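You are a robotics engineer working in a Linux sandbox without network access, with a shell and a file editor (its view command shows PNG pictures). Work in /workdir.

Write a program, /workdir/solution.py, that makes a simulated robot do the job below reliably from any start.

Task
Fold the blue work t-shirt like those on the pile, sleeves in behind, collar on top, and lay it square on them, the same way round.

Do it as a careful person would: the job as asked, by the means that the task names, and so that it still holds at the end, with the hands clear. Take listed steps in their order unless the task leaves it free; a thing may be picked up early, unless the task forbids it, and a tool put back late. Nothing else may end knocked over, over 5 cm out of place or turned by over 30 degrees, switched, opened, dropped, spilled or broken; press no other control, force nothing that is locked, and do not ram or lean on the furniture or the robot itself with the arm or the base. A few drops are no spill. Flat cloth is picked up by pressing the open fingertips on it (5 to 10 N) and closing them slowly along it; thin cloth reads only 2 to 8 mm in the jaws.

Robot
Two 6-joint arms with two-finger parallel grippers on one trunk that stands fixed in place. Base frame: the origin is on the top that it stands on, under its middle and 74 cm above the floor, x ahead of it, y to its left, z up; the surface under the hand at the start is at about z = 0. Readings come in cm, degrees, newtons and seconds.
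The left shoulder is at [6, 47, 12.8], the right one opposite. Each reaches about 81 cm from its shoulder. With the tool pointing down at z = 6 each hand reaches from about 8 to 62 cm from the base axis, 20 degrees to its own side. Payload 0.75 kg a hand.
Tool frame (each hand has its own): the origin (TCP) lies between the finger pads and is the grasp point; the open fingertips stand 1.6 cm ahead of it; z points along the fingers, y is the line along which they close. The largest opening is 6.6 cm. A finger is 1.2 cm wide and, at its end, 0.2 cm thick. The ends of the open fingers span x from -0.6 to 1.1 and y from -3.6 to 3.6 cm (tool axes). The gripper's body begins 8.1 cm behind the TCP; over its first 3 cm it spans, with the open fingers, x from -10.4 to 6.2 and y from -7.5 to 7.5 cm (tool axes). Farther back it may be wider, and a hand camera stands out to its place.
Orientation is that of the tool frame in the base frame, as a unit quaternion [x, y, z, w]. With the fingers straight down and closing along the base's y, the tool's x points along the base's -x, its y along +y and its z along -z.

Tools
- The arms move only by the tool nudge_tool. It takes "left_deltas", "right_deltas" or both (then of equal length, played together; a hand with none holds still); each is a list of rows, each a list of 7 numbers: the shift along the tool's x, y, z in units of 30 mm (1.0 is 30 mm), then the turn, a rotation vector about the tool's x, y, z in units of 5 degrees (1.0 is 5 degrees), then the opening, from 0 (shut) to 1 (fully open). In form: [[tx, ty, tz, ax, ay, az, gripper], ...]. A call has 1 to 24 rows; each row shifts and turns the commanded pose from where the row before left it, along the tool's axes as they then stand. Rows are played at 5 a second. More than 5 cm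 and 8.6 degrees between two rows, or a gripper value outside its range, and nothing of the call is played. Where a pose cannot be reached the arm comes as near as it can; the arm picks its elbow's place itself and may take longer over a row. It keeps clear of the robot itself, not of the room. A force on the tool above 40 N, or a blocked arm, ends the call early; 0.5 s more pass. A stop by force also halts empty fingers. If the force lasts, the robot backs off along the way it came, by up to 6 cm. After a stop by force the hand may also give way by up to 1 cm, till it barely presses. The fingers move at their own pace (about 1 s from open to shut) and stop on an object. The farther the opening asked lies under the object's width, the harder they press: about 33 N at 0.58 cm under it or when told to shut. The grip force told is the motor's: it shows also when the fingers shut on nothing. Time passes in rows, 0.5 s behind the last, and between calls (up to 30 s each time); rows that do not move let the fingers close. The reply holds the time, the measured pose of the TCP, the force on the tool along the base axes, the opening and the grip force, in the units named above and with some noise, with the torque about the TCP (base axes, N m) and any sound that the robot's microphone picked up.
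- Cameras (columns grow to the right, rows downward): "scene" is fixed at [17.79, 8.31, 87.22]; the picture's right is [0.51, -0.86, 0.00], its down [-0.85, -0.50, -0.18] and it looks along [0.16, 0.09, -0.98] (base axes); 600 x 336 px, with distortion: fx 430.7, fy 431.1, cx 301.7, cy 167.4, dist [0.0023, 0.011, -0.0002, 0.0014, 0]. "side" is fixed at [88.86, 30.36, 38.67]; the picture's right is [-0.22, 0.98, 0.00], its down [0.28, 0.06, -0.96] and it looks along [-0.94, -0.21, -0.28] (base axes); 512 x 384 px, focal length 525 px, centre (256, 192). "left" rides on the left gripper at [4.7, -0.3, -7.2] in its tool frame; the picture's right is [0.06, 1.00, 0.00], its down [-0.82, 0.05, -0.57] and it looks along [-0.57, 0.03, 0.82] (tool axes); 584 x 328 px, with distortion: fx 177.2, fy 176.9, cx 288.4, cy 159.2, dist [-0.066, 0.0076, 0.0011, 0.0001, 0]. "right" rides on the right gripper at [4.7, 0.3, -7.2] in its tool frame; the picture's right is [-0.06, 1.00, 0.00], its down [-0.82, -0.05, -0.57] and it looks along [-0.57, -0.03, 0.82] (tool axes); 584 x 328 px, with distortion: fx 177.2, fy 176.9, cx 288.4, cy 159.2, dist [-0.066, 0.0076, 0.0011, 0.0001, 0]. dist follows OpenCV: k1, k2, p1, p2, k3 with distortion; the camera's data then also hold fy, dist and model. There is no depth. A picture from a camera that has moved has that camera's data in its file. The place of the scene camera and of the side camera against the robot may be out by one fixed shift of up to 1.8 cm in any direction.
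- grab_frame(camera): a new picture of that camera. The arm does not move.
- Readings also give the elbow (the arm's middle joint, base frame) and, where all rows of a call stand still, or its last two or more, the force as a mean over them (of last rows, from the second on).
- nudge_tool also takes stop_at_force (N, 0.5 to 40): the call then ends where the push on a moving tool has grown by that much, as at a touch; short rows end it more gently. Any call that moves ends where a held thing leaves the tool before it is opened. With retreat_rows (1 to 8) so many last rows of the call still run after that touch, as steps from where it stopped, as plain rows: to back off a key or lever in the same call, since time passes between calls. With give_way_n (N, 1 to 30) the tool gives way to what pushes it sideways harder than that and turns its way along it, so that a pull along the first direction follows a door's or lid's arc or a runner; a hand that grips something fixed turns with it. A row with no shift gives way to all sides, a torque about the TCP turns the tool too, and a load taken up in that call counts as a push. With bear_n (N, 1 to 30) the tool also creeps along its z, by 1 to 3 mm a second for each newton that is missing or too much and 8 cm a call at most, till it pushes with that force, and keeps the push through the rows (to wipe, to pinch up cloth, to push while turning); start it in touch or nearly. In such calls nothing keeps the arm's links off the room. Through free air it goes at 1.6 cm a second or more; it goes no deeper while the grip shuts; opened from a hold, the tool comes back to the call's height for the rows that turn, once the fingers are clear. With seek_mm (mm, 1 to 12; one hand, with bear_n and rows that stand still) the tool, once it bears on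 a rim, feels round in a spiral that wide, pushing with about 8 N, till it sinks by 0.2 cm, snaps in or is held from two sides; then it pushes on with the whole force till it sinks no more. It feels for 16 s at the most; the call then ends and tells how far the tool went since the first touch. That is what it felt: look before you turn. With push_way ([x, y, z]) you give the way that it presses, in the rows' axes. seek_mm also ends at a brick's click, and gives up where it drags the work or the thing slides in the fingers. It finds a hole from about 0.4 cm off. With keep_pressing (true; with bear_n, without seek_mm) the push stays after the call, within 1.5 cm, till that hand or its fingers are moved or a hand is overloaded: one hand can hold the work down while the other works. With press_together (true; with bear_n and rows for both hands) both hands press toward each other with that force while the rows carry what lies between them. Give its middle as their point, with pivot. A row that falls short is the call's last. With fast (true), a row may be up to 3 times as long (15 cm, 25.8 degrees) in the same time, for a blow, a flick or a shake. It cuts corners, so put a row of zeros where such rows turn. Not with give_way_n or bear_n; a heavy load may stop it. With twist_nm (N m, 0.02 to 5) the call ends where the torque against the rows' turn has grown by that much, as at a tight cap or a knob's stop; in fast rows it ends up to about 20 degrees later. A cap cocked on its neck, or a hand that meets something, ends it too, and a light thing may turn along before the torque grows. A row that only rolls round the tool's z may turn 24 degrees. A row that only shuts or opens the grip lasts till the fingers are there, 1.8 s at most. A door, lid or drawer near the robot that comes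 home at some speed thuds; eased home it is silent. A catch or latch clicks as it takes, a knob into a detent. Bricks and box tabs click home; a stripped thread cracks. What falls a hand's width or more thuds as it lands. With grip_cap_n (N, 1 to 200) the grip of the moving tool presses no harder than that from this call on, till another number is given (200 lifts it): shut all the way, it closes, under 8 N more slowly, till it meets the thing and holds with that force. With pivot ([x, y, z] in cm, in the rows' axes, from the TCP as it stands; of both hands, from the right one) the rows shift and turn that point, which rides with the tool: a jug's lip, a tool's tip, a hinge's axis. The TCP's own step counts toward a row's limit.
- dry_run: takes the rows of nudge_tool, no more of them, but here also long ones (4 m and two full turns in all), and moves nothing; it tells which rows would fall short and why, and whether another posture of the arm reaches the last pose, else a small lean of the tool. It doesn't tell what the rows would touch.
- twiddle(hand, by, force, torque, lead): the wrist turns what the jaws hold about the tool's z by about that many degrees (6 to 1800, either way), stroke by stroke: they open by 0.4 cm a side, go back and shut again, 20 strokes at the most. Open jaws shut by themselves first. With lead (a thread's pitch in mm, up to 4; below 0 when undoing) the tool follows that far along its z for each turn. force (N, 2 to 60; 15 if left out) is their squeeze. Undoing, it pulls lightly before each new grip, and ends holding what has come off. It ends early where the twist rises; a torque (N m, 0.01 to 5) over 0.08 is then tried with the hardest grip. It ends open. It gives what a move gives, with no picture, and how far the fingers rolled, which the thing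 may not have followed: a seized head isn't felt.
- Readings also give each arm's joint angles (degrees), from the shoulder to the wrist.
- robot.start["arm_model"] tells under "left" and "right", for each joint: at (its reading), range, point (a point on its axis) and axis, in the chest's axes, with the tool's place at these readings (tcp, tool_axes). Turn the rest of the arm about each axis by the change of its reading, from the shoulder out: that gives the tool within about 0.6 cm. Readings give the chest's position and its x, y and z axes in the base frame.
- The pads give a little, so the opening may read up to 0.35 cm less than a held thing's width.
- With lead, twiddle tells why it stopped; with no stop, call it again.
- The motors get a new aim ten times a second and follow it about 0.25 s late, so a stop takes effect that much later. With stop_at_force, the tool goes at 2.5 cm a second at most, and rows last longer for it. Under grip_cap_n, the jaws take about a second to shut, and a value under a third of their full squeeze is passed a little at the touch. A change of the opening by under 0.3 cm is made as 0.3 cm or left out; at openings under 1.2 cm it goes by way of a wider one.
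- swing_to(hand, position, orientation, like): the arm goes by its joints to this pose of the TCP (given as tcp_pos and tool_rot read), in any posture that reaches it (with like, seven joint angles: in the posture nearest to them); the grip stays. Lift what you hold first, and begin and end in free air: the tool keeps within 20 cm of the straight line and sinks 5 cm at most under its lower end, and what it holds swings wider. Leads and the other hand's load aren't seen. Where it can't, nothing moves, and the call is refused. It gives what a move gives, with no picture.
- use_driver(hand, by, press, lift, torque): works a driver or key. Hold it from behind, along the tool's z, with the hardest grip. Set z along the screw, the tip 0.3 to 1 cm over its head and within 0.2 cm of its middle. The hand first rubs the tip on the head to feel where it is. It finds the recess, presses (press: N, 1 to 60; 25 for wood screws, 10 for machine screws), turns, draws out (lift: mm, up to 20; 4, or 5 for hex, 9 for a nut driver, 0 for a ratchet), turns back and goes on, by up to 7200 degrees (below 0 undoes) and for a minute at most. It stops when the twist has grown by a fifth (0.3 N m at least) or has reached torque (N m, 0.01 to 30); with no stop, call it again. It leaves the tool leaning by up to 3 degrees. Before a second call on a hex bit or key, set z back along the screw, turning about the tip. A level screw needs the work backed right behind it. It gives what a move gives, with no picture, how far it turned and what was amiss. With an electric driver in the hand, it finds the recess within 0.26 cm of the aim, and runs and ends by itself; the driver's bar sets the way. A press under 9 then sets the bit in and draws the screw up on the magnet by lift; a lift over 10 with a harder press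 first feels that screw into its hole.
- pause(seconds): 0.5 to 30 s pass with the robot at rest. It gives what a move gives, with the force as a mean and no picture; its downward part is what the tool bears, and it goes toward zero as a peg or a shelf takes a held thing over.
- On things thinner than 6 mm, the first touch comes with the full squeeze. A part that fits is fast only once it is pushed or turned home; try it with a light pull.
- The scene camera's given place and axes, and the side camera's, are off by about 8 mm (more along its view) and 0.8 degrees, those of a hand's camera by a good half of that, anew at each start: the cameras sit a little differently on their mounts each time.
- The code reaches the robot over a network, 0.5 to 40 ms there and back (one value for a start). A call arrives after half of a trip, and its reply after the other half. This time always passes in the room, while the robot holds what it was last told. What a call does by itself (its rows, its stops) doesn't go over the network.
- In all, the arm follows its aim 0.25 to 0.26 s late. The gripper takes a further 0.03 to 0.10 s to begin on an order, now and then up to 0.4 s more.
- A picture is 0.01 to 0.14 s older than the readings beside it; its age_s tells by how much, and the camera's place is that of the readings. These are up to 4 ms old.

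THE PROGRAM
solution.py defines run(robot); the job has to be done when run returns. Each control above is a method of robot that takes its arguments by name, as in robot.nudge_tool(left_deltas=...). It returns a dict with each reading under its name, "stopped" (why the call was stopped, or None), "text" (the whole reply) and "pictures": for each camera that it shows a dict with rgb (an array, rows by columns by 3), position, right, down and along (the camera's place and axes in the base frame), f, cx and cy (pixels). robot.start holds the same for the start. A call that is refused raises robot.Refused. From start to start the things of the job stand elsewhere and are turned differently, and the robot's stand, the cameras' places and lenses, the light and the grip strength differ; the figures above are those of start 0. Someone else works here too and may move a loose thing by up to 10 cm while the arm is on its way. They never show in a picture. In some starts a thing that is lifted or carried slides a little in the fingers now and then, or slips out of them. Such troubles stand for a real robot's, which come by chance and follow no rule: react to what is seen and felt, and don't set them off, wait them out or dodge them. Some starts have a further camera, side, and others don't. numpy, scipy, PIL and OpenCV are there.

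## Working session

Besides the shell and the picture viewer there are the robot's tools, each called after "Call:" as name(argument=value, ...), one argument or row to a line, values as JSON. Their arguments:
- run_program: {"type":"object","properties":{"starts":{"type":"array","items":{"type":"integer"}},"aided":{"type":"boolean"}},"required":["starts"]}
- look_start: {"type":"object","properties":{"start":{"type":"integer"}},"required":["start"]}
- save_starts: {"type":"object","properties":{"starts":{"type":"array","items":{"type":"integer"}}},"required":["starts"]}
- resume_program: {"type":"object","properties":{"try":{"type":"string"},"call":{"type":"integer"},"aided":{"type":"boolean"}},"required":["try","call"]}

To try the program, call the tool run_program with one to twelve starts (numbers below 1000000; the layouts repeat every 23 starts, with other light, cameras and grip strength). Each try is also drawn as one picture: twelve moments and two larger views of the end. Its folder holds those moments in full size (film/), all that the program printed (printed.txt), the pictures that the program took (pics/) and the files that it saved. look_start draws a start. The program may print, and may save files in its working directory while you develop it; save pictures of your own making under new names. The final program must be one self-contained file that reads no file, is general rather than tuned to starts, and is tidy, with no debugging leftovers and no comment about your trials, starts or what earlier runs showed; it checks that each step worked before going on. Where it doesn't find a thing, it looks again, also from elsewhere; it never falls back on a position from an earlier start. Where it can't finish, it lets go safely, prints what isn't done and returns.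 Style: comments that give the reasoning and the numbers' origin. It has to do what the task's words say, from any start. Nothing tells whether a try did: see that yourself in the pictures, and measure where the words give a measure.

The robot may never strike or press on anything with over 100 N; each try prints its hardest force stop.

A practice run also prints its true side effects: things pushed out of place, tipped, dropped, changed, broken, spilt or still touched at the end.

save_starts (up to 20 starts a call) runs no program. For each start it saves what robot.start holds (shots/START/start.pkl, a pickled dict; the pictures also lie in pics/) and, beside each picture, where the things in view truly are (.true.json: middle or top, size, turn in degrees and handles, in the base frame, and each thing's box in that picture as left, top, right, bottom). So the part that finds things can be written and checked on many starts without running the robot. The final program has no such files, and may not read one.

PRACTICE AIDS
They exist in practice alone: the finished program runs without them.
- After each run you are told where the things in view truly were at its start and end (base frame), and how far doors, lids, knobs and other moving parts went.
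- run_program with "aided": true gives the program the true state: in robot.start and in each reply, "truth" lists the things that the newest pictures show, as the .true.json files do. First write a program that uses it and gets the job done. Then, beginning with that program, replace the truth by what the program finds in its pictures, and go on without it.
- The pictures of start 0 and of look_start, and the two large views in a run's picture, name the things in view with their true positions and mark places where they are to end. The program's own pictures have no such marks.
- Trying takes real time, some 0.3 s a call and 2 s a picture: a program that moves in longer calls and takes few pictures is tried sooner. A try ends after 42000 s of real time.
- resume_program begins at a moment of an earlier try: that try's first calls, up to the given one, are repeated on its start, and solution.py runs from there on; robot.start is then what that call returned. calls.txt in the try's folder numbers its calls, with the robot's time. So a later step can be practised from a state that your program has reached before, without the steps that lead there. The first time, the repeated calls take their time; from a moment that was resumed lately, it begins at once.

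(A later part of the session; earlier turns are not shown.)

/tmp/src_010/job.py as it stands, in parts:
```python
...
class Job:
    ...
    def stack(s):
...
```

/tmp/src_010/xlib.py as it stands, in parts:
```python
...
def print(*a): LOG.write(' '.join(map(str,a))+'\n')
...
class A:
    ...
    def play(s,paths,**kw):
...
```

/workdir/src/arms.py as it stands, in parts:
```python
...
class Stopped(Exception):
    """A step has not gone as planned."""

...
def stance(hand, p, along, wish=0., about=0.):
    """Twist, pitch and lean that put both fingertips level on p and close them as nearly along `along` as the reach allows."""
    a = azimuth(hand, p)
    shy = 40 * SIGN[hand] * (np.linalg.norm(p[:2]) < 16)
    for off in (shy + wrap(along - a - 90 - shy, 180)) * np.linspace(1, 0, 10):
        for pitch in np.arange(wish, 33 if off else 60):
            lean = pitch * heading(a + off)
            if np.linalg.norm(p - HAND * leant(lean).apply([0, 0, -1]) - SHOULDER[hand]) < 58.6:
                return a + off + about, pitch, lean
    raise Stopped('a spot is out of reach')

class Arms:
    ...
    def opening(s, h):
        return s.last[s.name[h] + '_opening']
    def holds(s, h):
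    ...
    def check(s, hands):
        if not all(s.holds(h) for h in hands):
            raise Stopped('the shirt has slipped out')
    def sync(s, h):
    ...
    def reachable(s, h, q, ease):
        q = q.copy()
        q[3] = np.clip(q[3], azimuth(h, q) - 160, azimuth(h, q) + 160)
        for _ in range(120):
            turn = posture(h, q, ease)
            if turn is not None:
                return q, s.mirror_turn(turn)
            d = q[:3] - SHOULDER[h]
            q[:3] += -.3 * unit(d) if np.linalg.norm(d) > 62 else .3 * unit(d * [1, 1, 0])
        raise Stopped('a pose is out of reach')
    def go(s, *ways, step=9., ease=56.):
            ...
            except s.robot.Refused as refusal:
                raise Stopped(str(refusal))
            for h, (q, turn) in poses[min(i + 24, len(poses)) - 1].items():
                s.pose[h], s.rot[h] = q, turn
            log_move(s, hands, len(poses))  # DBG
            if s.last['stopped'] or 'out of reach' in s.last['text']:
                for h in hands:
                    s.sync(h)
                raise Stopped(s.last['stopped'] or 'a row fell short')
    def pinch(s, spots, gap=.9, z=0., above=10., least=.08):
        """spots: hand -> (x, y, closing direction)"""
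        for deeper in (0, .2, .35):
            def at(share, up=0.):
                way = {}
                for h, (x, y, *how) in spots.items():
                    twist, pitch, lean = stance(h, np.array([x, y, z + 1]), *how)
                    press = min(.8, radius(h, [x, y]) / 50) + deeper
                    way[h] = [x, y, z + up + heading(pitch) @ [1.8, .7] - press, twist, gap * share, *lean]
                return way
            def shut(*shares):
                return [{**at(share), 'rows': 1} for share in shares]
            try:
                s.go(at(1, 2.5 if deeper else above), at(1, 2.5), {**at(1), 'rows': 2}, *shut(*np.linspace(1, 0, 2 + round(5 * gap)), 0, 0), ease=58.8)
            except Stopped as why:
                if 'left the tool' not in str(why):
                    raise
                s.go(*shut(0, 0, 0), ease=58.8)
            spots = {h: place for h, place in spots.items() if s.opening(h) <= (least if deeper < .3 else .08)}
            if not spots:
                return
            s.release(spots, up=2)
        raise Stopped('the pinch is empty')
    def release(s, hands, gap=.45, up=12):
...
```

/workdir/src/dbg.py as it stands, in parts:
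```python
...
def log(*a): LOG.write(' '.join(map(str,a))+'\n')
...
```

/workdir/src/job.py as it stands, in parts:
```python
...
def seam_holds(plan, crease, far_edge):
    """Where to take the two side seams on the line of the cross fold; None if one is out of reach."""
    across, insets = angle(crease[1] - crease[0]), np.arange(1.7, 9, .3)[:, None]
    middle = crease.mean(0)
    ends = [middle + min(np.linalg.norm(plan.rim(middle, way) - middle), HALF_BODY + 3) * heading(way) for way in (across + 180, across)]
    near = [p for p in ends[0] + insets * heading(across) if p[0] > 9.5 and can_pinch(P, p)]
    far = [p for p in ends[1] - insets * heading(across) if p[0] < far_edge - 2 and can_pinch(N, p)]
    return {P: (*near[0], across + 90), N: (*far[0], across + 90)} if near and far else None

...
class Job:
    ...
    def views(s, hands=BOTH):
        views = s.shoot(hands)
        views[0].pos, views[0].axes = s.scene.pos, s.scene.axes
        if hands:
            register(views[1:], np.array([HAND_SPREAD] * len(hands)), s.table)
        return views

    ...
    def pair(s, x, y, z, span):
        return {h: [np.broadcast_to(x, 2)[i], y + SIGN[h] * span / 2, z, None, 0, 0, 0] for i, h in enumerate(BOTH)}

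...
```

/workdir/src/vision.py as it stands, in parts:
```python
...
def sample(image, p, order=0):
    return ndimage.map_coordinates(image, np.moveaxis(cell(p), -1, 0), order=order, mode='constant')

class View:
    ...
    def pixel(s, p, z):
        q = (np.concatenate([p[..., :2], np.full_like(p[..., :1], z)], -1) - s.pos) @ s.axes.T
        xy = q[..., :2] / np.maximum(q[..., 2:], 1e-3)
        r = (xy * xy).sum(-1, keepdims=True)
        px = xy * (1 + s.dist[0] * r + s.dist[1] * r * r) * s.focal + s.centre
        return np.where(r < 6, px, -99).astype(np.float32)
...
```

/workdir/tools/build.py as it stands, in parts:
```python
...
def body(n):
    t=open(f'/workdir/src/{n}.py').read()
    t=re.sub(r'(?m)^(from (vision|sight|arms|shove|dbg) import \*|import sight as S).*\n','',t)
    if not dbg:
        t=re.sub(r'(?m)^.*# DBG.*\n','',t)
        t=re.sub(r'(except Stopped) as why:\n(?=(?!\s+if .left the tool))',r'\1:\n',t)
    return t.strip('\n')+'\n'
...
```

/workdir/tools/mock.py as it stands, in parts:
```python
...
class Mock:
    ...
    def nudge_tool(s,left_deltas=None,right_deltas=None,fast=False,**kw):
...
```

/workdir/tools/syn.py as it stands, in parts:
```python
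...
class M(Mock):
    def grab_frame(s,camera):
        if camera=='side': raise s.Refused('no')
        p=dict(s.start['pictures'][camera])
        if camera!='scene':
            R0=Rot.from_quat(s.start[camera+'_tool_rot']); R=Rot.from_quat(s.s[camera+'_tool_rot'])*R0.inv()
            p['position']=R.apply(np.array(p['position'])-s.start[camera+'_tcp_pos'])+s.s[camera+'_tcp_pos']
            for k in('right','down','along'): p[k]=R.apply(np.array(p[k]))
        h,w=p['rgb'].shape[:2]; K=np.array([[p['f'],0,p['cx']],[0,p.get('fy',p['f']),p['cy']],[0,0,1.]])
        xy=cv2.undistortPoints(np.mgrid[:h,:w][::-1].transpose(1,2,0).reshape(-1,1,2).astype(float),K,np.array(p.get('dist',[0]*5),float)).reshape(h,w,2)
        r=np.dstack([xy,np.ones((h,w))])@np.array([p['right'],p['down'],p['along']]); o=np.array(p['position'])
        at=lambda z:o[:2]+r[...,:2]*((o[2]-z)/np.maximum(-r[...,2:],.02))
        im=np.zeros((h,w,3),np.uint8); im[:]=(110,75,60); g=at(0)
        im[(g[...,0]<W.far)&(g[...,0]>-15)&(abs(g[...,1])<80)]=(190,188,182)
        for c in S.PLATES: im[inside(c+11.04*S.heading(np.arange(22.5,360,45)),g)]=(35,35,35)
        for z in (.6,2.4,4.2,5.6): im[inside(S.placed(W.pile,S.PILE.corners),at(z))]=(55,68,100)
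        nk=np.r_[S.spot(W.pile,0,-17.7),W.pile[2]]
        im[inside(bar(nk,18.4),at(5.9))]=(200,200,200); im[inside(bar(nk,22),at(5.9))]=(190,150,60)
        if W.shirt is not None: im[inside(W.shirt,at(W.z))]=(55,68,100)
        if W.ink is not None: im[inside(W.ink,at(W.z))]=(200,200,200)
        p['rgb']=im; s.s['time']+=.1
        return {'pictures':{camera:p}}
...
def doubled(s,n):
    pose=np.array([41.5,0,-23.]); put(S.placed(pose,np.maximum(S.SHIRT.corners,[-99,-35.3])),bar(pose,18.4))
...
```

```bash
mkdir -p /workdir/final && cd /workdir/final && cat > p1.py <<'EOF'
"""Fold the blue t-shirt like those on the pile and lay it square on them.

Each step is checked in pictures or by the opening of the jaws, and begun again if it has not worked:

1. Measure the table and the pile. Push the pile aside if the open shirt needs its room.
2. Regrasp the heap until the shirt hangs by one side, and lay it out flat with its chest up.
3. Lift it by both side seams, so that its lower half falls behind, and lay it down doubled.
4. Push the pile to where both hands reach over it.
5. Lift the doubled shirt along the line of its near side fold, so that this sleeve falls behind. Lower it on the
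   pile going out and back: the far sleeve lands first, and the chest comes to lie over both sleeves.
6. Pat it flat and inspect it. Fold it anew if it is not neat; else push the pile back to where it stood.

Lengths are in cm and angles in degrees. A pose on the table is (x, y, turn). On a shirt, u runs across from its
middle line and v down from the tips of its collar; the shirt's pose is that of u = v = 0, called its neck, and at
turn 0 the collar points to +y. "Near" and "far" are as seen from the robot.

The robot is symmetric, so every move is written for one side only. P is the hand at +y and N the one at -y, and
the whole frame can be mirrored in y at any time, which swaps the two.
"""
import copy

import cv2
import numpy as np
from scipy import ndimage
from scipy.optimize import least_squares
from scipy.spatial import cKDTree
from scipy.spatial.transform import Rotation


class Stopped(Exception):
    """A step has not gone as planned."""


# ----------------------------------------------------------------------------------------------- plane geometry

# Maps of the table cover all that the arms reach. 4 cells to the cm is about what the scene camera resolves.
PX = 4.
MAP_X, MAP_Y = (-26., 82.), (-100., 100.)
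GRID = np.stack(np.meshgrid(np.arange(*MAP_X, 1 / PX), np.arange(*MAP_Y, 1 / PX), indexing='ij'), -1)
SIDES = np.array([[1., 0], [-1, 0], [0, 1], [0, -1]])


def unit(v):
    v = np.asarray(v, float)
    return v / np.maximum(np.linalg.norm(v, axis=-1, keepdims=True), 1e-9)


def heading(degrees):
    return np.stack([np.cos(np.radians(degrees)), np.sin(np.radians(degrees))], -1)


def angle(v):
    return float(np.degrees(np.arctan2(v[1], v[0])))


def wrap(degrees, period=360):
    return (degrees + period / 2) % period - period / 2


def turned(p, degrees):
    cos, sin = heading(degrees)
    return np.asarray(p, float) @ np.array([[cos, sin], [-sin, cos]])


def placed(pose, p):
    return turned(p, pose[2]) + pose[:2]


def local(pose, p):
    return turned(np.asarray(p, float) - pose[:2], -pose[2])


def spot(pose, u, v):
    return placed(pose, [u, -v])


def pose_at(pose, u, v):
    return np.r_[spot(pose, u, v), pose[2]]


def shirt_axes(pose, p):
    """u and v of points on the table."""
    return np.moveaxis(local(pose, p) * [1, -1], -1, 0)


def mirrored(pose):
    return np.array([pose[0], -pose[1], wrap(180 - pose[2])])


def misfit(pose, goal, slack):
    """The largest of the three errors, each as a share of what is allowed."""
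    return np.abs(wrap(pose - goal) / slack).max(-1)


def cell(p):
    return (np.asarray(p, float)[..., :2] - [MAP_X[0], MAP_Y[0]]) * PX


def sample(image, p, order=0):
    return ndimage.map_coordinates(image, np.moveaxis(cell(p), -1, 0), order=order, mode='constant')


def blurred(image, scale):
    return cv2.GaussianBlur(image.astype(np.float32), (0, 0), scale * PX)


def filled(polygon):
    mask = np.zeros(GRID.shape[:2], np.uint8)
    cv2.fillPoly(mask, [np.round(cell(polygon)[:, ::-1] * 16).astype(np.int32)], 1, shift=4)
    return mask > 0


def signed_distance(mask):
    """Distance from the mask's edge, negative inside."""
    inside, outside = (cv2.distanceTransform(m.astype(np.uint8), cv2.DIST_L2, 5) for m in (mask, ~mask))
    return blurred(np.where(mask, .5 - inside, outside - .5) / PX, .25)


def mode(values, width):
    """Middle and count of the fullest window of this width."""
    values = np.sort(values)
    counts = np.searchsorted(values, values + width) - np.arange(len(values))
    first = counts.argmax()
    return float(np.median(values[first:first + counts[first]])), int(counts[first])


# ------------------------------------------------------------------------------------------------------ cameras

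UNSEEN, TABLE, CLOTH, BEYOND = range(4)

# The arms stand on octagonal plates under the shoulders, 10.2 cm from middle to side as measured in pictures. They
# belong to the robot, so they tie the cameras to its frame. A motor's box hides the rear side of each.
PLATES = np.array([[6., 47.], [6., -47.]])
PLATE_HALF = 10.2
PLATE_SIDES = heading(np.arange(-135., 136, 45))

# A table that carries both arms and the shirt has no edge nearer than this ahead, behind, left and right.
LEAST_TABLE = 44., 0., 40., 40.

# How far a camera may be off its given pose, as three turns and three shifts. By the robot's description the scene
# camera is out by 0.8 degrees and up to 1.8 cm, and a hand's by 2 to 6 degrees and some millimetres.
SCENE_SPREAD = np.array([.7, .7, .7, 1.2, 1.2, 1.6])
HAND_SPREAD = np.array([3., 3., 3., .6, .6, .6])


class View:
    """One picture, its pixels sorted by colour, and its camera's pose in the mirrored frame."""

    def __init__(self, picture, side):
        flip = np.array([1., side, 1.])
        self.pos = np.array(picture['position'], float) * flip
        self.axes = np.array([picture[k] for k in ('right', 'down', 'along')], float) * flip
        self.focal = np.array([picture['f'], picture.get('fy', picture['f'])])
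        self.centre = np.array([picture['cx'], picture['cy']])
        self.dist = np.array(picture.get('dist', np.zeros(5)), float)

        # The table is the brightest thing in front of the robot. Taking it for white removes exposure and colour
        # cast. The 3 levels that are added keep the colour ratios of black pixels calm.
        rgb = cv2.GaussianBlur(np.asarray(picture['rgb'], np.float32), (0, 0), .7) + 3
        (x0, y0), (x1, y1) = cell([[5, -45], [48, 45]]).astype(int)
        patch = self.read(rgb, GRID[x0:x1:4, y0:y1:4], 0).reshape(-1, 3)
        patch = patch[patch.min(1) > 0]
        light = patch.sum(1)
        self.rgb = rgb / np.median(patch[light >= .8 * np.percentile(light, 95)], 0)

        # Ratios to red do not change in shade. The limits lie between the colours in the room: the floor is reddish,
        # the cloth blue, the painted rail a greener blue, the table bright and the robot dark without colour.
        smooth = cv2.GaussianBlur(self.rgb, (0, 0), .8)
        blue, green = np.log(smooth[..., 2] / smooth[..., 0]), np.log(smooth[..., 1] / smooth[..., 0])
        light = self.rgb.mean(2)
        self.label = np.full(light.shape, UNSEEN, np.uint8)
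        self.label[(blue < -.17) & (light > .15)] = BEYOND
        self.label[blue > .22] = CLOTH
        self.label[(blue > .22) & (green > .5)] = BEYOND
        self.label[(light > .64) & (np.abs(blue) < .17)] = TABLE
        self.trace_table()

    def trace_table(self):
        """Finds where the bare table ends, to a part of a pixel, and what lies next to it there."""
        soft = cv2.GaussianBlur((self.label == TABLE).astype(np.float32), (0, 0), 1.2)
        gx, gy = (cv2.Sobel(soft, cv2.CV_32F, *order, scale=1 / 8) for order in ((1, 0), (0, 1)))
        inside = (soft > .5).astype(np.uint8)
        rim = inside > cv2.erode(inside, np.ones((3, 3), np.uint8))
        rim[:4], rim[-4:], rim[:, :4], rim[:, -4:] = 0, 0, 0, 0
        rows, columns = np.nonzero(rim & (np.hypot(gx, gy) > .15))
        if not len(rows):
            raise Stopped('a camera does not see the table')
        slope = np.c_[gx[rows, columns], gy[rows, columns]]
        out = -unit(slope)
        to_edge = (soft[rows, columns] - .5) / np.maximum(np.linalg.norm(slope, axis=1), .1)
        px = np.c_[columns, rows] + out * to_edge[:, None]
        self.rim, self.rim_along, self.rim_out = (self.rays(px + step) for step in (0, out[:, ::-1] * [1, -1], out))
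        # 3.5 pixels out the colours are no longer mixed by the blur.
        self.next_to = ndimage.map_coordinates(self.label, (px + 3.5 * out).T[::-1], order=0, mode='nearest')

    def mirror(self):
        self.pos, self.axes = self.pos * [1, -1, 1], self.axes * [1, -1, 1]

    def read(self, image, p, z):
        """What an image of this view holds at points of the plane at height z; 0 outside the picture."""
        q = (np.concatenate([p[..., :2], np.full_like(p[..., :1], z)], -1) - self.pos) @ self.axes.T
        xy = q[..., :2] / np.maximum(q[..., 2:], 1e-3)
        r2 = (xy * xy).sum(-1, keepdims=True)
        px = xy * (1 + self.dist[0] * r2 + self.dist[1] * r2 * r2) * self.focal + self.centre
        return cv2.remap(image, np.where(r2 < 6, px, -99).astype(np.float32), None, cv2.INTER_LINEAR)

    def rays(self, px):
        matrix = np.array([[self.focal[0], 0, self.centre[0]], [0, self.focal[1], self.centre[1]], [0, 0, 1]])
        xy = cv2.undistortPoints(px.reshape(-1, 1, 2).astype(float), matrix, self.dist).reshape(-1, 2)
        return np.c_[xy, np.ones(len(xy))]

    def corrected(self, error):
        return self.pos + error[3:], self.axes @ Rotation.from_rotvec(np.radians(error[:3])).as_matrix().T

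    def ground(self, rays, z, error=np.zeros(6)):
        """Where rays meet the plane at height z, with the camera's pose corrected by this error."""
        pos, axes = self.corrected(error)
        ways = rays @ axes
        return pos[:2] + ways[:, :2] * ((pos[2] - z) / np.maximum(-ways[:, 2], .05))[:, None]

    def border(self, z, error):
        """The rim of the bare table as points and outward normals."""
        points, along, out = (self.ground(rays, z, error) for rays in (self.rim, self.rim_along, self.rim_out))
        normals = unit(along - points)[:, ::-1] * [1, -1]
        return points, normals * np.sign(((out - points) * normals).sum(1))[:, None]


def landmarks(view, error, gate, table):
    """The plates' sides and the table's edges in one view, no more than gate off where they are expected.

    Each is (rays, normal, offset along the normal, number of the table's edge or None, weight).
    """
    points, normals = view.border(.2, error)
    # Flatter rays than about 30 degrees make too much of a small tilt.
    steep = np.linalg.norm(points - view.pos[:2], axis=1) < 1.7 * view.pos[2]
    found = []
    for centre in PLATES:
        for normal in PLATE_SIDES:
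            out, along = (points - centre) @ normal, (points - centre) @ [normal[1], -normal[0]]
            ok = steep & (view.next_to == UNSEEN) & (normals @ normal < -.95)
            ok &= (np.abs(along) < 3.2 + gate) & (np.abs(out - PLATE_HALF) < gate)
            if ok.sum() >= 4:
                middle, count = mode(out[ok], 1.)
                ok &= np.abs(out - middle) < .6
                found.append((view.rim[ok], normal, centre @ normal + PLATE_HALF, None, min(1, count / 15)))
    for edge, normal in enumerate(SIDES):
        out = points @ normal
        ok = steep & (view.next_to == BEYOND) & (normals @ normal > .96) & (out > LEAST_TABLE[edge])
        if table is not None:
            ok &= np.abs(out - table[edge]) < 2 * gate
        middle, count = mode(out[ok], gate) if ok.any() else (0, 0)
        if count >= 25:
            found.append((view.rim[ok & (np.abs(out - middle) < gate)], normal, middle, edge, 1.5))
    return [(rays[::max(1, len(rays) // 25)], *rest) for rays, *rest in found]


def register(views, spreads, known_table=None):
    """Corrects the views' poses by the plates and the table's edges, and gives the edges' distances along SIDES.

    The given poses alone would misplace a grasp by some cm. An edge that is not in view comes out as nan.
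    """
    errors, table = np.zeros((len(views), 6)), known_table
    # The gate narrows from what an uncorrected view may be off to a few pixels.
    for gate in 6., 4., 2.5, 1.2, .7:
        found = [(i, *mark) for i, view in enumerate(views) for mark in landmarks(view, errors[i], gate, known_table)]
        if known_table is None:
            seen = [[offset for *_, offset, edge, _ in found if edge == k] for k in range(4)]
            table = np.array([np.median(offsets) if offsets else np.nan for offsets in seen])

        def residuals(guess):
            """Each line counts as one measurement that is good to 0.15 cm, less than a pixel."""
            tried, edges = guess[:-4].reshape(-1, 6), guess[-4:]
            misses = [(views[i].ground(rays, .2, tried[i]) @ normal - (offset if edge is None else edges[edge]))
                      * weight / .15 / np.sqrt(len(rays)) for i, rays, normal, offset, edge, weight in found]
            firmness = .01 if known_table is None else 20
            return np.concatenate(misses + [(tried / spreads).ravel(), (edges - np.nan_to_num(table)) * firmness])

        best = least_squares(residuals, np.r_[errors.ravel(), np.nan_to_num(table)], loss='soft_l1', max_nfev=8).x
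        errors = best[:-4].reshape(-1, 6)
        if known_table is None:
            table = np.where(np.isnan(table), np.nan, best[-4:])
    for view, error in zip(views, errors):
        view.pos, view.axes = view.corrected(error)
    return table


def edges_of(table):
    """The table's edges, with those that were out of view taken to be out of reach too."""
    return np.nan_to_num(table, nan=99)


# ----------------------------------------------------------------------------------------- the cloth on the table

class Outline:
    """A symmetric outline, given by (u, v) corners of one half, as points 1 cm apart with outward normals."""

    def __init__(self, half):
        half = np.array(half, float) * [1, -1]
        self.corners = np.r_[half, half[::-1] * [-1, 1]]
        points, normals = [], []
        for a, b in zip(self.corners, np.roll(self.corners, -1, 0)):
            count = int(round(np.linalg.norm(b - a)))
            points += [a + (b - a) * (k + .5) / count for k in range(count)]
            normals += [unit(b - a)[::-1] * [-1, 1]] * count
        self.points, self.normals = np.array(points), np.array(normals)


# The sizes of this kind of shirt, measured in pictures of it lying open and of the folded ones.
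LENGTH, HALF_BODY = 65., 23.5
FOLDED_LENGTH, HALF_FOLDED = 35.4, 14.
COLLAR = [(0, 1.8), (4, 1.4), (7.3, 0), (8.8, 1.6)]
SHIRT = Outline(COLLAR + [(20.3, 6), (36.5, 17), (28, 28.5), (23.7, 25.5), (HALF_BODY, LENGTH)])
U, V = SHIRT.points[:, 0], -SHIRT.points[:, 1]
# The middle of the white line of print on the chest. A yellow line stands below it; the back is blank.
PRINT_U, PRINT_V = -.5, 18.4

# The pile's pose is that of its middle. It is three shirts of 2 cm.
PILE = Outline(np.array(COLLAR + [(HALF_FOLDED, 4.2), (13.2, FOLDED_LENGTH)]) - [0, FOLDED_LENGTH / 2])
PILE_TOP = 5.9
# The map of the distance from the pile's outline is drawn with the pile at this place, well inside the grid.
PILE_DRAWN_AT = np.array([25, 0])
PILE_DISTANCE = signed_distance(filled(PILE.corners + PILE_DRAWN_AT))


def from_pile(pose, p):
    cells = cell(local(pose, p) + PILE_DRAWN_AT)
    return ndimage.map_coordinates(PILE_DISTANCE, np.moveaxis(cells, -1, 0), order=1, mode='nearest')


class Plan:
    """The cloth at height z, seen from above and merged from several views.

    A pile that is given is left out, with all that it hides. With solid, a place is cloth only if no view sees
    past it, which keeps raised or hanging cloth from smearing over the table.
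    """

    def __init__(self, views, table, z=.4, pile=None, solid=False):
        vote, weight, lowest = (np.zeros(GRID.shape[:2], np.float32) for _ in range(3))
        colour = np.zeros((*GRID.shape[:2], 3), np.float32)
        for view in views:
            # Cloth votes for, table and floor against; where the robot is in the way a view has no say.
            says = view.read(cv2.GaussianBlur(np.float32([0, -1, 1, -1])[view.label], (0, 0), .7), GRID, z)
            eye, height = view.pos[:2], view.pos[2]
            if pile is not None:
                rim = placed(pile, PILE.corners * 1.1)
                hidden = np.r_[rim, eye + (rim - eye) * height / (height - PILE_TOP - 1)]
                says[filled(cv2.convexHull(hidden.astype(np.float32))[:, 0])] = 0
            # Pixels to the cm, cubed, so that the sharpest view of a place all but decides.
            sharp = (view.focal[0] * height / (((GRID - eye)**2).sum(-1) + height**2))**3
            vote, weight, lowest = vote + says * sharp, weight + np.abs(says) * sharp, np.minimum(lowest, says)
            colour += view.read(view.rgb, GRID, z) * (np.abs(says) * sharp)[..., None]
        self.rgb = colour / (weight + 1e-6).astype(np.float32)[..., None]

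        # Only the table in front counts, without the camera's mast at the origin: there are blue things beyond.
        far, _, left, right = edges_of(table) - .7
        x, y = GRID[..., 0], GRID[..., 1]
        self.known = (x < min(far, 70)) & (x > 1.5) & (y < left) & (y > -right) & (np.hypot(x, y) > 5) & (weight > .3)
        cloth = self.known & (vote > 0)
        if solid:
            cloth &= lowest > -.5
        # The print leaves holes, and specks under 15 square cm or far smaller than the largest piece are no shirt.
        square = np.ones((3, 3), np.uint8)
        cloth = ndimage.binary_fill_holes(cv2.morphologyEx(cloth.astype(np.uint8), cv2.MORPH_OPEN, square))
        parts = ndimage.label(cloth)[0]
        sizes = np.bincount(parts.ravel(), minlength=2)[1:] / PX**2
        self.cloth = np.isin(parts, 1 + np.flatnonzero(sizes > max(15, .15 * sizes.max())))
        self.known |= self.cloth
        self.area = self.cloth.sum() / PX**2
        self.evidence = np.where(self.cloth, 1., np.where(self.known, -1., 0.)).astype(np.float32)

        # What is hidden is taken to be like the nearest place in view, so that an arm's edge is no edge of the cloth.
        nearest = ndimage.distance_transform_edt(~self.known, return_distances=False, return_indices=True)
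        self.distance = signed_distance(self.cloth[tuple(nearest)]).clip(-99, 99)
        self.slope = np.gradient(blurred(self.distance, .5), 1 / PX)
        self.trusted = cv2.erode(self.known.astype(np.uint8), square)

    def covers(self, p, margin):
        return sample(self.distance, [p])[0] < -margin

    def search(self, points, normals, turns, anchor=None, inner=None):
        """The pose, to 1 cm, at which there is cloth just inside these points of an outline and none just outside.

        anchor = (point of the outline, where it should be, slack) draws the pose; inner points must be cloth too.
        """
        step, reach = int(PX), int(np.linalg.norm(points, axis=1).max()) + 5
        evidence, grid = blurred(self.evidence, .5)[::step, ::step], GRID[::step, ::step]
        probes = [(points + offset * normals, -np.sign(offset) / 4 / len(points)) for offset in (-3, -1.2, 1.2, 3)]
        if inner is not None:
            probes.append((inner, 1 / len(inner)))
        best = -np.inf, None
        for turn in turns:
            kernel = np.zeros((2 * reach + 1,) * 2, np.float32)
            for probe, weight in probes:
                np.add.at(kernel, tuple(np.round(turned(probe, turn) + reach).astype(int).T), weight)
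            score = cv2.filter2D(evidence, -1, kernel, borderType=cv2.BORDER_CONSTANT)
            if anchor is not None:
                point, at, slack = anchor
                score -= .1 * (np.linalg.norm(grid + turned(point, turn) - at, axis=-1) / slack)**2
            i = np.unravel_index(score.argmax(), score.shape)
            if score[i] > best[0]:
                best = score[i], np.r_[grid[i], turn]
        return best[1]

    def fit(self, points, normals, pose, weights=1.):
        """Refines the pose of an outline; also gives the share of its points in view within 1 cm of the cloth's edge.

        The gate narrows so that a flap that lies otherwise drops out of the fit. At least 60 % count as in view, so
        that a mostly hidden outline does not pass for a good one.
        """
        pose, weights = np.array(pose, float), np.ones(len(points)) * weights
        middle = np.average(points, 0, weights)
        for gate in 3, 3, 2, 2, 1.5, 1, 1, .7, .7, .7:
            p, n, pivot = placed(pose, points), turned(normals, pose[2]), placed(pose, middle)
            miss, seen = sample(self.distance, p, 1), sample(self.trusted, p) * weights
            facing = (np.stack([sample(g, p, 1) for g in self.slope], -1) * n).sum(1) > .6
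            w = seen * facing / (1 + (miss / gate)**2)**2
            arm = p - pivot
            jacobian = np.c_[n, np.radians(arm[:, 0] * n[:, 1] - arm[:, 1] * n[:, 0])]
            damped = jacobian.T @ (jacobian * w[:, None]) + np.diag([.5, .5, .02])
            move = np.linalg.solve(damped, -jacobian.T @ (w * miss))
            pose[2] += move[2]
            pose[:2] = pivot + move[:2] - turned(middle, pose[2])
        return pose, float((seen * facing * (np.abs(miss) < 1)).sum() / max(seen.sum(), .6 * weights.sum()))

    def search_part(self, part, turns, anchor):
        return self.search(SHIRT.points[part], SHIRT.normals[part], turns, anchor)

    def fit_part(self, part, pose):
        return self.fit(SHIRT.points[part], SHIRT.normals[part], pose)

    def fit_around(self, u, v, reach, pose):
        return self.fit(SHIRT.points, SHIRT.normals, pose, np.exp(-(np.hypot(U - u, V - v) / reach)**4))

    def traces(self, part, pose):
        """The share of a part of the shirt's outline that lies within 1 cm of an edge in view."""
        p = placed(pose, SHIRT.points[part])
        return float((sample(self.trusted, p) * (np.abs(sample(self.distance, p, 1)) < 1)).mean())

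    def rim(self, start, direction):
        """Where the cloth ends, going from start in this direction: the median of three rays 1 cm apart."""
        steps = np.arange(0, 60, .1)
        rays = start + np.arange(-1, 2)[:, None, None] * heading(direction + 90) + steps[:, None] * heading(direction)
        outside = sample(self.distance, rays, 1) >= 0
        outside[:, -1] = True
        return start + np.median(steps[outside.argmax(1)]) * heading(direction)

    def edge_at(self, pose, side, v):
        """u of the cloth's edge on one side (1 or -1) of a shirt."""
        return local(pose, self.rim(spot(pose, 0, v), pose[2] + 90 - 90 * side))[0]

    def lettering(self, within):
        """Places of the white and of the yellow print. Both are far redder than the cloth, only white is bluer."""
        red, blue = self.rgb[..., 0], self.rgb[..., 2]
        inked = within & (red > 1.6 * np.median(red[within]))
        return GRID[inked & (blue > 1.25 * np.median(blue[within]))], GRID[inked & (red > 1.15 * blue)]


def find_pile(views, table, guess=None, top=PILE_TOP):
    """The pile's pose, looked for near a guess if there is one; None if it is not clearly in view."""
    plan = Plan(views, table, top)
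    inner = np.mgrid[-12:12.1:2, -14:16.1:2].reshape(2, -1).T * [1, -1]
    if guess is None:
        pose = plan.search(PILE.points, PILE.normals, range(0, 360, 6), inner=inner)
        # The outline is nearly the same end for end, but the white line is nearer to the collar than the yellow.
        white, yellow = plan.lettering(plan.cloth & (from_pile(pose, GRID) < -4))
        if len(white) and len(yellow) and local(pose, white.mean(0))[1] < local(pose, yellow.mean(0))[1]:
            pose[2] += 180
    else:
        turns = guess[2] + np.arange(-48, 49, 6)
        pose = plan.search(PILE.points, PILE.normals, turns, (np.zeros(2), guess[:2], 10), inner)

    # A camera sees the pile's sides too. A ray along its silhouette just grazes it at some height from foot to top.
    for gate in 4, 2, 1.2:
        rims, weights = [], []
        for view in views:
            p = np.stack([view.ground(view.rim, z) for z in np.linspace(.6, top - .4, 4)])
            ok = (np.abs(from_pile(pose, p).min(0)) < gate) & (view.next_to == CLOTH)
            rims.append(p[:, ok])
            weights.append(np.full(ok.sum(), view.focal[0] / np.linalg.norm(view.pos - [*pose[:2], 0]) / 5))
        rims, weights = np.concatenate(rims, 1), np.concatenate(weights)
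        if len(weights) < 40:
            return None
        pose = least_squares(lambda q: from_pile(q, rims).min(0) * weights, pose,
                             loss='cauchy', f_scale=.4, diff_step=1e-3, x_scale=[1, 1, 4]).x
    pose[2] = wrap(pose[2])
    inside = sample(plan.evidence, placed(pose, inner))
    return pose if (inside > 0).mean() > .25 and (inside < 0).mean() < .17 else None
EOF
cat > p2.py <<'EOF'


# --------------------------------------------------------------------------------------------------------- arms

P, N = 'P', 'N'
BOTH = P, N
SIGN = {P: 1, N: -1}
SHOULDER = {hand: np.array([6., 47. * SIGN[hand], 12.8]) for hand in BOTH}
# Shoulder to elbow, elbow to wrist and wrist to TCP, from the arm model. The arm is straight at 60.6.
UPPER_ARM, FOREARM, HAND = 30.58, 30.0, 19.97
# How far the wrist may go from the shoulder before the fingers tilt outward to give more reach. EASY keeps the
# elbow well bent; the longer ones serve where the fingers' direction matters.
EASY, LONG, LONGEST = 56., 58.5, 58.8
TILTS = np.arange(-30., 135., .5)
DOWN = Rotation.from_quat([0, 1, 0, 0])
# As a hand's twist: close the jaws across the arm's own plane, which leaves the wrist the most play.
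OUTWARD = 'outward'
# Shut jaws read more than this with any cloth in them; thin cloth reads from 0.2 cm.
EMPTY = .08
# Four layers read about 0.6 to 0.9 cm in the jaws and two less than 0.5.
FOUR_LAYERS = .53


def azimuth(hand, p):
    return angle(np.asarray(p[:2]) - SHOULDER[hand][:2])


def radius(hand, p):
    return np.linalg.norm(np.asarray(p)[..., :2] - SHOULDER[hand][:2], axis=-1)


def leant(lean):
    """The turn that swings the fingers from straight down toward lean (degrees along x and y)."""
    return Rotation.from_rotvec(np.asarray(lean, float) @ [[0, -1, 0], [1, 0, 0]], degrees=True)


def posture(hand, pose, ease):
    """The orientation for a hand's pose, tilted outward as far as its reach needs; None if no tilt reaches."""
    out = heading(azimuth(hand, pose))
    turns = leant(TILTS[:, None] * out) * (leant(pose[5:]) * Rotation.from_euler('z', pose[3], degrees=True) * DOWN)
    fingers = turns.apply([0, 0, 1])
    wrist = pose[:3] - HAND * fingers - SHOULDER[hand]
    reach = np.linalg.norm(wrist, axis=1)

    # The two links' angles from the vertical, with the elbow up, by the law of cosines.
    chord = np.clip(reach, 5, UPPER_ARM + FOREARM - 1e-6)
    upper = (np.arctan2(np.linalg.norm(wrist[:, :2], axis=1), wrist[:, 2])
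             - np.arccos((UPPER_ARM**2 + chord * chord - FOREARM**2) / (2 * UPPER_ARM * chord)))
    fore = upper + np.pi - np.arccos((UPPER_ARM**2 + FOREARM**2 - chord * chord) / (2 * UPPER_ARM * FOREARM))
    ahead = (unit(wrist[:, :2]) * fingers[:, :2]).sum(1)
    aside = np.abs((unit(wrist[:, :2]) * fingers[:, 1::-1]) @ [1, -1])
    under = ahead * np.cos(fore) - fingers[:, 2] * np.sin(fore) + .5 * aside
    bend = np.degrees(np.arccos(np.clip(ahead * np.sin(fore) + fingers[:, 2] * np.cos(fore), -1, 1)))

    # The joints stay inside the arm model's ranges, and the wrist stays bent downward: going through straight, the
    # forearm would have to roll half round at once.
    ok = (reach < 59.6) & (under > .2) & (bend < 120) & (np.degrees(upper) < 79) & (wrist[:, :2] @ out > 5)
    if not ok.any():
        return None
    cost = np.abs(TILTS) + 3 * np.maximum(reach - ease, 0)**2 + .05 * np.maximum(35 - bend, 0)**2
    return turns[int(np.argmin(np.where(ok, cost, np.inf)))]


def can_pinch(hand, p):
    """Whether leaning fingers reach this place on the table, clear of the arm's plate, the mast and the rail."""
    return 16 < radius(hand, p[:2]) < 69.5 and np.linalg.norm(p[:2]) > 9.4 and p[0] > 5


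def stance(hand, p, along, least_pitch=0., about=0.):
    """Twist, pitch and lean that put both fingertips level on p, closing as nearly along `along` as reach allows.

    The fingers may pitch only about the line on which they close, or one tip would lift off. Near the mast the hand
    prefers to come from its own side. `about` turns it round, to keep its camera out of the way later.
    """
    outward = azimuth(hand, p)
    shy = 40 * SIGN[hand] * (np.linalg.norm(p[:2]) < 16)
    for off in (shy + wrap(along - outward - 90 - shy, 180)) * np.linspace(1, 0, 10):
        for pitch in np.arange(least_pitch, 33 if off else 60):
            lean = pitch * heading(outward + off)
            if np.linalg.norm(p - HAND * leant(lean).apply([0, 0, -1]) - SHOULDER[hand]) < 58.6:
                return outward + off + about, pitch, lean
    raise Stopped('a spot is out of reach')


class Arms:
    """Moves the hands through poses [x, y, z, twist, grip, lean along x, lean along y] of the mirrored frame."""

    def __init__(self, robot):
        self.robot, self.reply, self.side = robot, robot.start, 1
        self.name = {P: 'left', N: 'right'}
        self.pose, self.turn = {}, {}
        for hand in BOTH:
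            self.take_over(hand)

    def swap(self):
        self.side = -self.side
        self.name, self.turn = ({P: pair[N], N: pair[P]} for pair in (self.name, self.turn))
        flip = np.array([1, -1, 1, -1, 1, 1, -1])
        self.pose = {P: self.pose[N] * flip, N: self.pose[P] * flip}

    def mirror(self, p):
        return np.array(p, float) * [1, self.side, 1]

    def mirror_turn(self, turn):
        return Rotation.from_quat(turn.as_quat() * [self.side, 1, self.side, 1])

    def at(self, hand):
        return self.mirror(self.reply[self.name[hand] + '_tcp_pos'])

    def opening(self, hand):
        return self.reply[self.name[hand] + '_opening']

    def grip(self, hand):
        return self.pose[hand][4]

    def at_least(self, hand, z):
        return max(z, self.pose[hand][2])

    def holds(self, hand):
        return self.grip(hand) == 0 and self.opening(hand) > EMPTY

    def check(self, hands):
        if not all(self.holds(hand) for hand in hands):
            raise Stopped('the shirt has slipped out')

    def take_over(self, hand):
        """Takes the measured pose for the commanded one, as at the start and after a stop."""
        self.turn[hand] = Rotation.from_quat(self.reply[self.name[hand] + '_tool_rot'])
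        *_, z, w = (self.mirror_turn(self.turn[hand]) * DOWN.inv()).as_quat()
        outward = azimuth(hand, self.at(hand))
        twist = outward + wrap(2 * np.degrees(np.arctan2(z, w)) - outward)
        # No bunch of this cloth is 1.6 cm thick, so narrower jaws are shut on it and must stay so.
        grip = min(1., self.opening(hand) / 6.6) if self.opening(hand) > 1.6 else 0.
        self.pose[hand] = np.r_[self.at(hand), twist, grip, 0., 0.]

    def reachable(self, hand, pose, ease):
        """The nearest pose that the arm can take, and its orientation in the base frame."""
        pose, outward = pose.copy(), azimuth(hand, pose)
        pose[3] = np.clip(pose[3], outward - 160, outward + 160)
        for _ in range(120):
            turn = posture(hand, pose, ease)
            if turn is not None:
                return pose, self.mirror_turn(turn)
            away = pose[:3] - SHOULDER[hand]
            pose[:3] += -.3 * unit(away) if np.linalg.norm(away) > 62 else .3 * unit(away * [1, 1, 0])
        raise Stopped('a pose is out of reach')

    def along(self, ways, hands, step, ease):
        """Yields reachable poses and orientations on the straight lines from one waypoint to the next."""
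        start = {hand: self.pose[hand] for hand in hands}
        for way in ways:
            goal = {hand: start[hand].copy() for hand in hands}
            for hand in hands:
                for i, value in enumerate(way.get(hand, ())):
                    if value is not None:
                        goal[hand][i] = azimuth(hand, goal[hand]) if value is OUTWARD else value
            longest = max(np.linalg.norm(goal[hand][:3] - start[hand][:3]) for hand in hands)
            count = way.get('rows') or int(np.ceil(max(1, longest / way.get('step', step))))
            for k in range(1, count + 1):
                yield {hand: self.reachable(hand, start[hand] + (goal[hand] - start[hand]) * k / count,
                                            way.get('ease', ease)) for hand in hands}
            start = goal

    def go(self, *ways, step=9., ease=EASY):
        """Moves through waypoints {hand: pose}. A pose may be cut short, and None keeps a value.

        A row goes `step` cm, which sets the speed. A waypoint may have its own 'step' or 'ease', or a number of
        'rows'; with that alone the hands wait.
        """
        hands = [hand for hand in BOTH if any(hand in way for way in ways)]
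        place, turn = {h: self.pose[h][:3] for h in hands}, {h: self.turn[h] for h in hands}
        rows, states, fast = {h: [] for h in hands}, [], False
        for aim in self.along(ways, hands, step, ease):
            shift = {h: aim[h][0][:3] - place[h] for h in hands}
            swing = {h: (turn[h].inv() * aim[h][1]).as_rotvec() for h in hands}
            # A fast row may go 15 cm and 25.8 degrees, a plain one 5 cm and 8.6 degrees; its units are 3 cm and 5.
            cm, degrees = (max(map(np.linalg.norm, each.values())) for each in (shift, swing))
            degrees = np.degrees(degrees)
            parts = int(np.ceil(max(1, cm / 14, degrees / 22)))
            fast |= bool(cm / parts > 4.95 or degrees / parts > 8.5)
            for _ in range(parts):
                for h in hands:
                    row = (*turn[h].inv().apply(self.mirror(shift[h] / parts)) / 3,
                           *np.degrees(swing[h] / parts) / 5, np.clip(aim[h][0][4], 0, 1))
                    rows[h].append([float(value) for value in row])
                    place[h], turn[h] = place[h] + shift[h] / parts, turn[h] * Rotation.from_rotvec(swing[h] / parts)
                states.append({h: (np.r_[place[h], aim[h][0][3:]], turn[h]) for h in hands})

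        for first in range(0, len(states), 24):
            deltas = {self.name[h] + '_deltas': rows[h][first:first + 24] for h in hands}
            try:
                self.reply = self.robot.nudge_tool(**deltas, fast=fast)
            except self.robot.Refused as refusal:
                raise Stopped(str(refusal)) from refusal
            for h in hands:
                self.pose[h], self.turn[h] = states[first:first + 24][-1][h]
            if self.reply['stopped'] or 'out of reach' in self.reply['text']:
                for h in hands:
                    self.take_over(h)
                raise Stopped(self.reply['stopped'] or 'a row fell short')

    def pinch(self, spots, gap=.9, z=0., above=10., least=EMPTY):
        """Pinches up cloth that lies at height z. spots is {hand: (x, y, and stance's further arguments)}.

        A hand that gets less than `least` tries twice more, a little deeper; the last time any cloth will do.
        """
        def pose(hand, grip, deeper, up=0.):
            # The open tips touch with the TCP 1.8 cm up; they stand 0.7 cm off its axis, which counts when pitched.
            # The soft arm makes the 5 to 10 N out of an aim 0.8 cm lower, or less near its shoulder.
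            x, y, *how = spots[hand]
            twist, pitch, lean = stance(hand, np.array([x, y, z + 1]), *how)
            press = min(.8, radius(hand, [x, y]) / 50) + deeper
            return [x, y, z + up + heading(pitch) @ [1.8, .7] - press, twist, grip, *lean]

        for deeper in 0, .2, .35:
            down = [{h: pose(h, gap, deeper, up) for h in spots} for up in (2.5 if deeper else above, 2.5, 0.)]
            down[-1]['rows'] = 2
            shares = *np.linspace(1, 0, 2 + round(5 * gap)), 0, 0
            closing = [{**{h: pose(h, gap * share, deeper) for h in spots}, 'rows': 1} for share in shares]
            try:
                self.go(*down, *closing, ease=LONGEST)
            except Stopped as stop:
                # A fold that gives way between the closing tips ends the call as if a held thing had left them.
                if 'left the tool' not in str(stop):
                    raise
                self.go(*closing[-3:], ease=LONGEST)
            spots = {h: place for h, place in spots.items() if self.opening(h) <= (least if deeper < .3 else EMPTY)}
            if not spots:
                return
            self.release(spots, up=2)
        raise Stopped('the pinch is empty')

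    def release(self, hands, gap=.45, up=12):
        """Opens only partway and draws back along the fingers for 4 cm before rising, so as not to drag the cloth."""
        fingers = {h: self.mirror(self.turn[h].apply([0, 0, 1])) for h in hands}

        def back(by, rise=0.):
            return {h: [*(self.pose[h][:3] - by * fingers[h] + [0, 0, rise]), None, gap] for h in hands}

        ways = [{**back(.1), 'rows': 1}, {**back(.5), 'rows': 3}, back(min(up, 4))]
        if up > 4:
            ways.append(back(4, up - 4))
        self.go(*ways, step=4.5, ease=LONGEST)


# --------------------------------------------------------------------------------------------- pushing the pile

# The pile slides like a plate with even friction: it moves along the push, and turns by the push's lever over its
# squared radius of gyration, about (28^2 + 37^2) / 12.
GYRATION = 178.
# Its faces' distances from the middle: side, bottom, side, collar.
FACES = np.array([14.2, 18.4, 14.2, 18.4])
# A shove is (face, offset along it, skew, length). The open jaws are 7 cm wide and must have both tips on the face,
# so the collar is pushed only in its hollow. Up to 18 degrees of skew the tips do not slide along the cloth.
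SHOVES = np.array([[(face, offset, skew, length) for length in range(0, 43, 2)]
                   for face, most in enumerate((11, 9, 11, 2))
                   for offset in (-11, -9, -5, -2, 0, 2, 5, 9, 11) if abs(offset) <= most
                   for skew in (-18, -9, 0, 9, 18)], float)
PILE_RIM = np.array([(14.5 * a, 19 * b) for a in np.linspace(-1, 1, 6) for b in np.linspace(-1, 1, 7)
                     if max(abs(a), abs(b)) == 1])


def shoved(pose, shove, share=1.):
    """The pile's pose after this share of a shove, the point that is then touched, and the inward direction there."""
    face, offset, skew, length = np.moveaxis(shove, -1, 0)
    depth = FACES[face.astype(int)]
    lever = depth * np.sin(np.radians(skew)) + offset * np.cos(np.radians(skew))
    turn = np.degrees(-lever / GYRATION * length * share)
    inward = pose[2] + 90 * face
    # The middle goes along an arc; this is its chord.
    middle = pose[:2] + (length * share * np.sinc(turn / 360))[..., None] * heading(inward + skew + turn / 2)
    touch = middle - depth[..., None] * heading(inward + turn) + offset[..., None] * heading(inward + turn + 90)
    return np.concatenate([middle, (pose[2] + turn)[..., None]], -1), touch, inward + turn


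class Route:
    """Chooses shoves toward one goal. It knows the poses that are one or two shoves from it, and what those cost.

    1 cm, 4 degrees and one more shove all count the same.
    """

    def __init__(self, goal, slack, table, from_cloth, lean):
        self.goal, self.slack, self.lean, self.edges = goal, slack, lean, edges_of(table)
        # Room left beside the loose shirt, the mast and the arms' plates, for the pile's rim and for the wider hand.
        mast, plates = np.linalg.norm(GRID, axis=-1), np.min([radius(hand, GRID) for hand in BOTH], 0)
        self.pile_room = np.min([from_cloth - 1, mast - 7.5, plates - 12.5], 0).astype(np.float32)
        self.hand_room = np.min([from_cloth - 4.5, mast - 11, plates - 19], 0).astype(np.float32)
        self.tightest = min(0, sample(self.pile_room, placed(goal, PILE_RIM)).min() - 1)
        # The pile's middle stays well on the table, and where a hand can still get behind it.
        self.limit = np.minimum(self.edges - [13, 9, 14, 14], [50, 99, max(57, goal[1] + 3), 99])

        # The last shove's error remains, so its cost weighs more.
        last = self.moves(goal, -1)[0] * [1, 1, 1, 1.3]
        before = [self.moves(node[:3], -1)[0] + [0, 0, 0, node[3]] for node in self.thinned(last, [3, 3, 12])]
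        before = self.thinned(np.concatenate(before + [last]), [1, 1, 4])
        self.tree = cKDTree(self.scaled(np.r_[[[*goal, 1]], last, before]))

    @staticmethod
    def thinned(nodes, size):
        """The cheapest node in each cell of this size."""
        nodes = nodes[np.argsort(nodes[:, 3])]
        return nodes[np.unique(np.round(nodes[:, :3] / size) @ [1e6, 1e3, 1], return_index=True)[1]]

    def scaled(self, nodes):
        return np.c_[wrap(nodes[:, :3] - self.goal) / [1, 1, 4], nodes[:, 3]]

    def moves(self, pose, sense, lenient=0.):
        """The free shoves that start (sense 1) or end (-1) at this pose, with the margins cut by `lenient` cm.

        Gives their other ends with their costs, the shoves themselves, and which hands can do each.
        """
        def room(image, p):
            cells = cell(p).astype(np.float32)[..., ::-1]
            found = cv2.remap(image, cells.reshape(len(cells), -1, 2).copy(), None, cv2.INTER_NEAREST)
            return found.reshape(cells.shape[:-1])

        now, touch, inward = shoved(pose, SHOVES, sense)
        into, across = heading(inward), heading(now[..., 2])[..., None, :]
        rim = now[..., None, :2] + PILE_RIM[:, :1] * across + PILE_RIM[:, 1:] * across[..., ::-1] * [-1, 1]
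        clear = room(self.pile_room, rim).min(-1)
        tips = touch - 3 * into
        wrist = touch - (1 + HAND * np.sin(np.radians(self.lean))) * into
        # A pile that already stands tight may go on, as long as that gets no worse.
        free = clear > min(self.tightest, clear[0, 0] - .5) - lenient
        free &= (room(self.hand_room, tips) > -lenient / 2) & (room(self.hand_room, wrist) > -1.5)
        free &= (now[..., :2] @ SIDES.T < np.maximum(self.limit, SIDES @ pose[:2] + 1) + lenient).all(-1)
        # Both tips, 3.3 cm to either side, stay over the table.
        free &= (touch @ SIDES.T + 3.3 * np.abs(into[..., ::-1] @ SIDES.T) < self.edges - .5).all(-1)
        able = []
        for hand in BOTH:
            # Pushing away from its shoulder a hand may tilt, and so reaches farther. It can't get behind the mast.
            outward = (unit(wrist - SHOULDER[hand][:2]) * into).sum(-1).clip(0, 1)
            reaches = radius(hand, wrist) < 57 + 6 * outward + lenient / 2
            able.append(free & reaches & ((tips[..., 0] > 12) | (tips[..., 1] * SIGN[hand] > 0)))
        able = np.logical_and.accumulate(able, -1)
        ok = able.any(0) & (SHOVES[..., 3] > 0)
        # Long and skewed shoves end less surely.
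        _, _, skew, length = SHOVES[ok].T
        return np.c_[now[ok], 1 + .008 * length + .0006 * np.abs(skew) * (length + 10)], SHOVES[ok], able[:, ok].T

    def next_shove(self, pose, barred):
        """The best shove from here and the hand for it, shunning the barred faces; None if none is free."""
        best = np.inf, None
        for lenient in 0, 2:
            ends, shoves, able = self.moves(pose, 1, lenient)
            if not len(ends):
                continue
            off = misfit(ends[:, :3], self.goal, self.slack)
            to_go = self.tree.query(self.scaled(ends * [1, 1, 1, 0]), p=1)[0]
            to_go = np.minimum(to_go, np.where(off < .9, 2.5 * off**2, np.inf))
            costs = ends[:, 3] + to_go + .5 * lenient + 9 * np.isin(shoves[:, 0], barred)
            k = costs.argmin()
            if costs[k] < best[0]:
                touch = shoved(pose, shoves[k], .5)[1]
                hand = min((h for h, ok in zip(BOTH, able[k]) if ok), key=lambda h: radius(h, touch))
                best = costs[k], (shoves[k], hand)
        return best[1]
EOF
```

```text
(no output)
```

```bash
cd /workdir && wc -l final/* && tail -3 final/p2.py && grep -n "LAST_REFOLD\|leeway" src/job.py | cut -c1-140
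```

```text
  487 final/p1.py
  357 final/p2.py
  844 total
                hand = min((h for h, ok in zip(BOTH, able[k]) if ok), key=lambda h: radius(h, touch))
                best = costs[k], (shoves[k], hand)
        return best[1]
9:LAST_REFOLD = 1100
597:        leeway = 1 + .17 * min(s.folded, 3)
601:        if misfit(off, [0, 0, -1], [1.7, 2, 5]) > leeway:
603:        if beyond.max() > 1.4 * leeway:
605:        if rough > .044 * leeway:
686:        if not (flaw or trouble) or job.arms.last['time'] > (LAST_REFOLD if flaw else PATIENCE):
```

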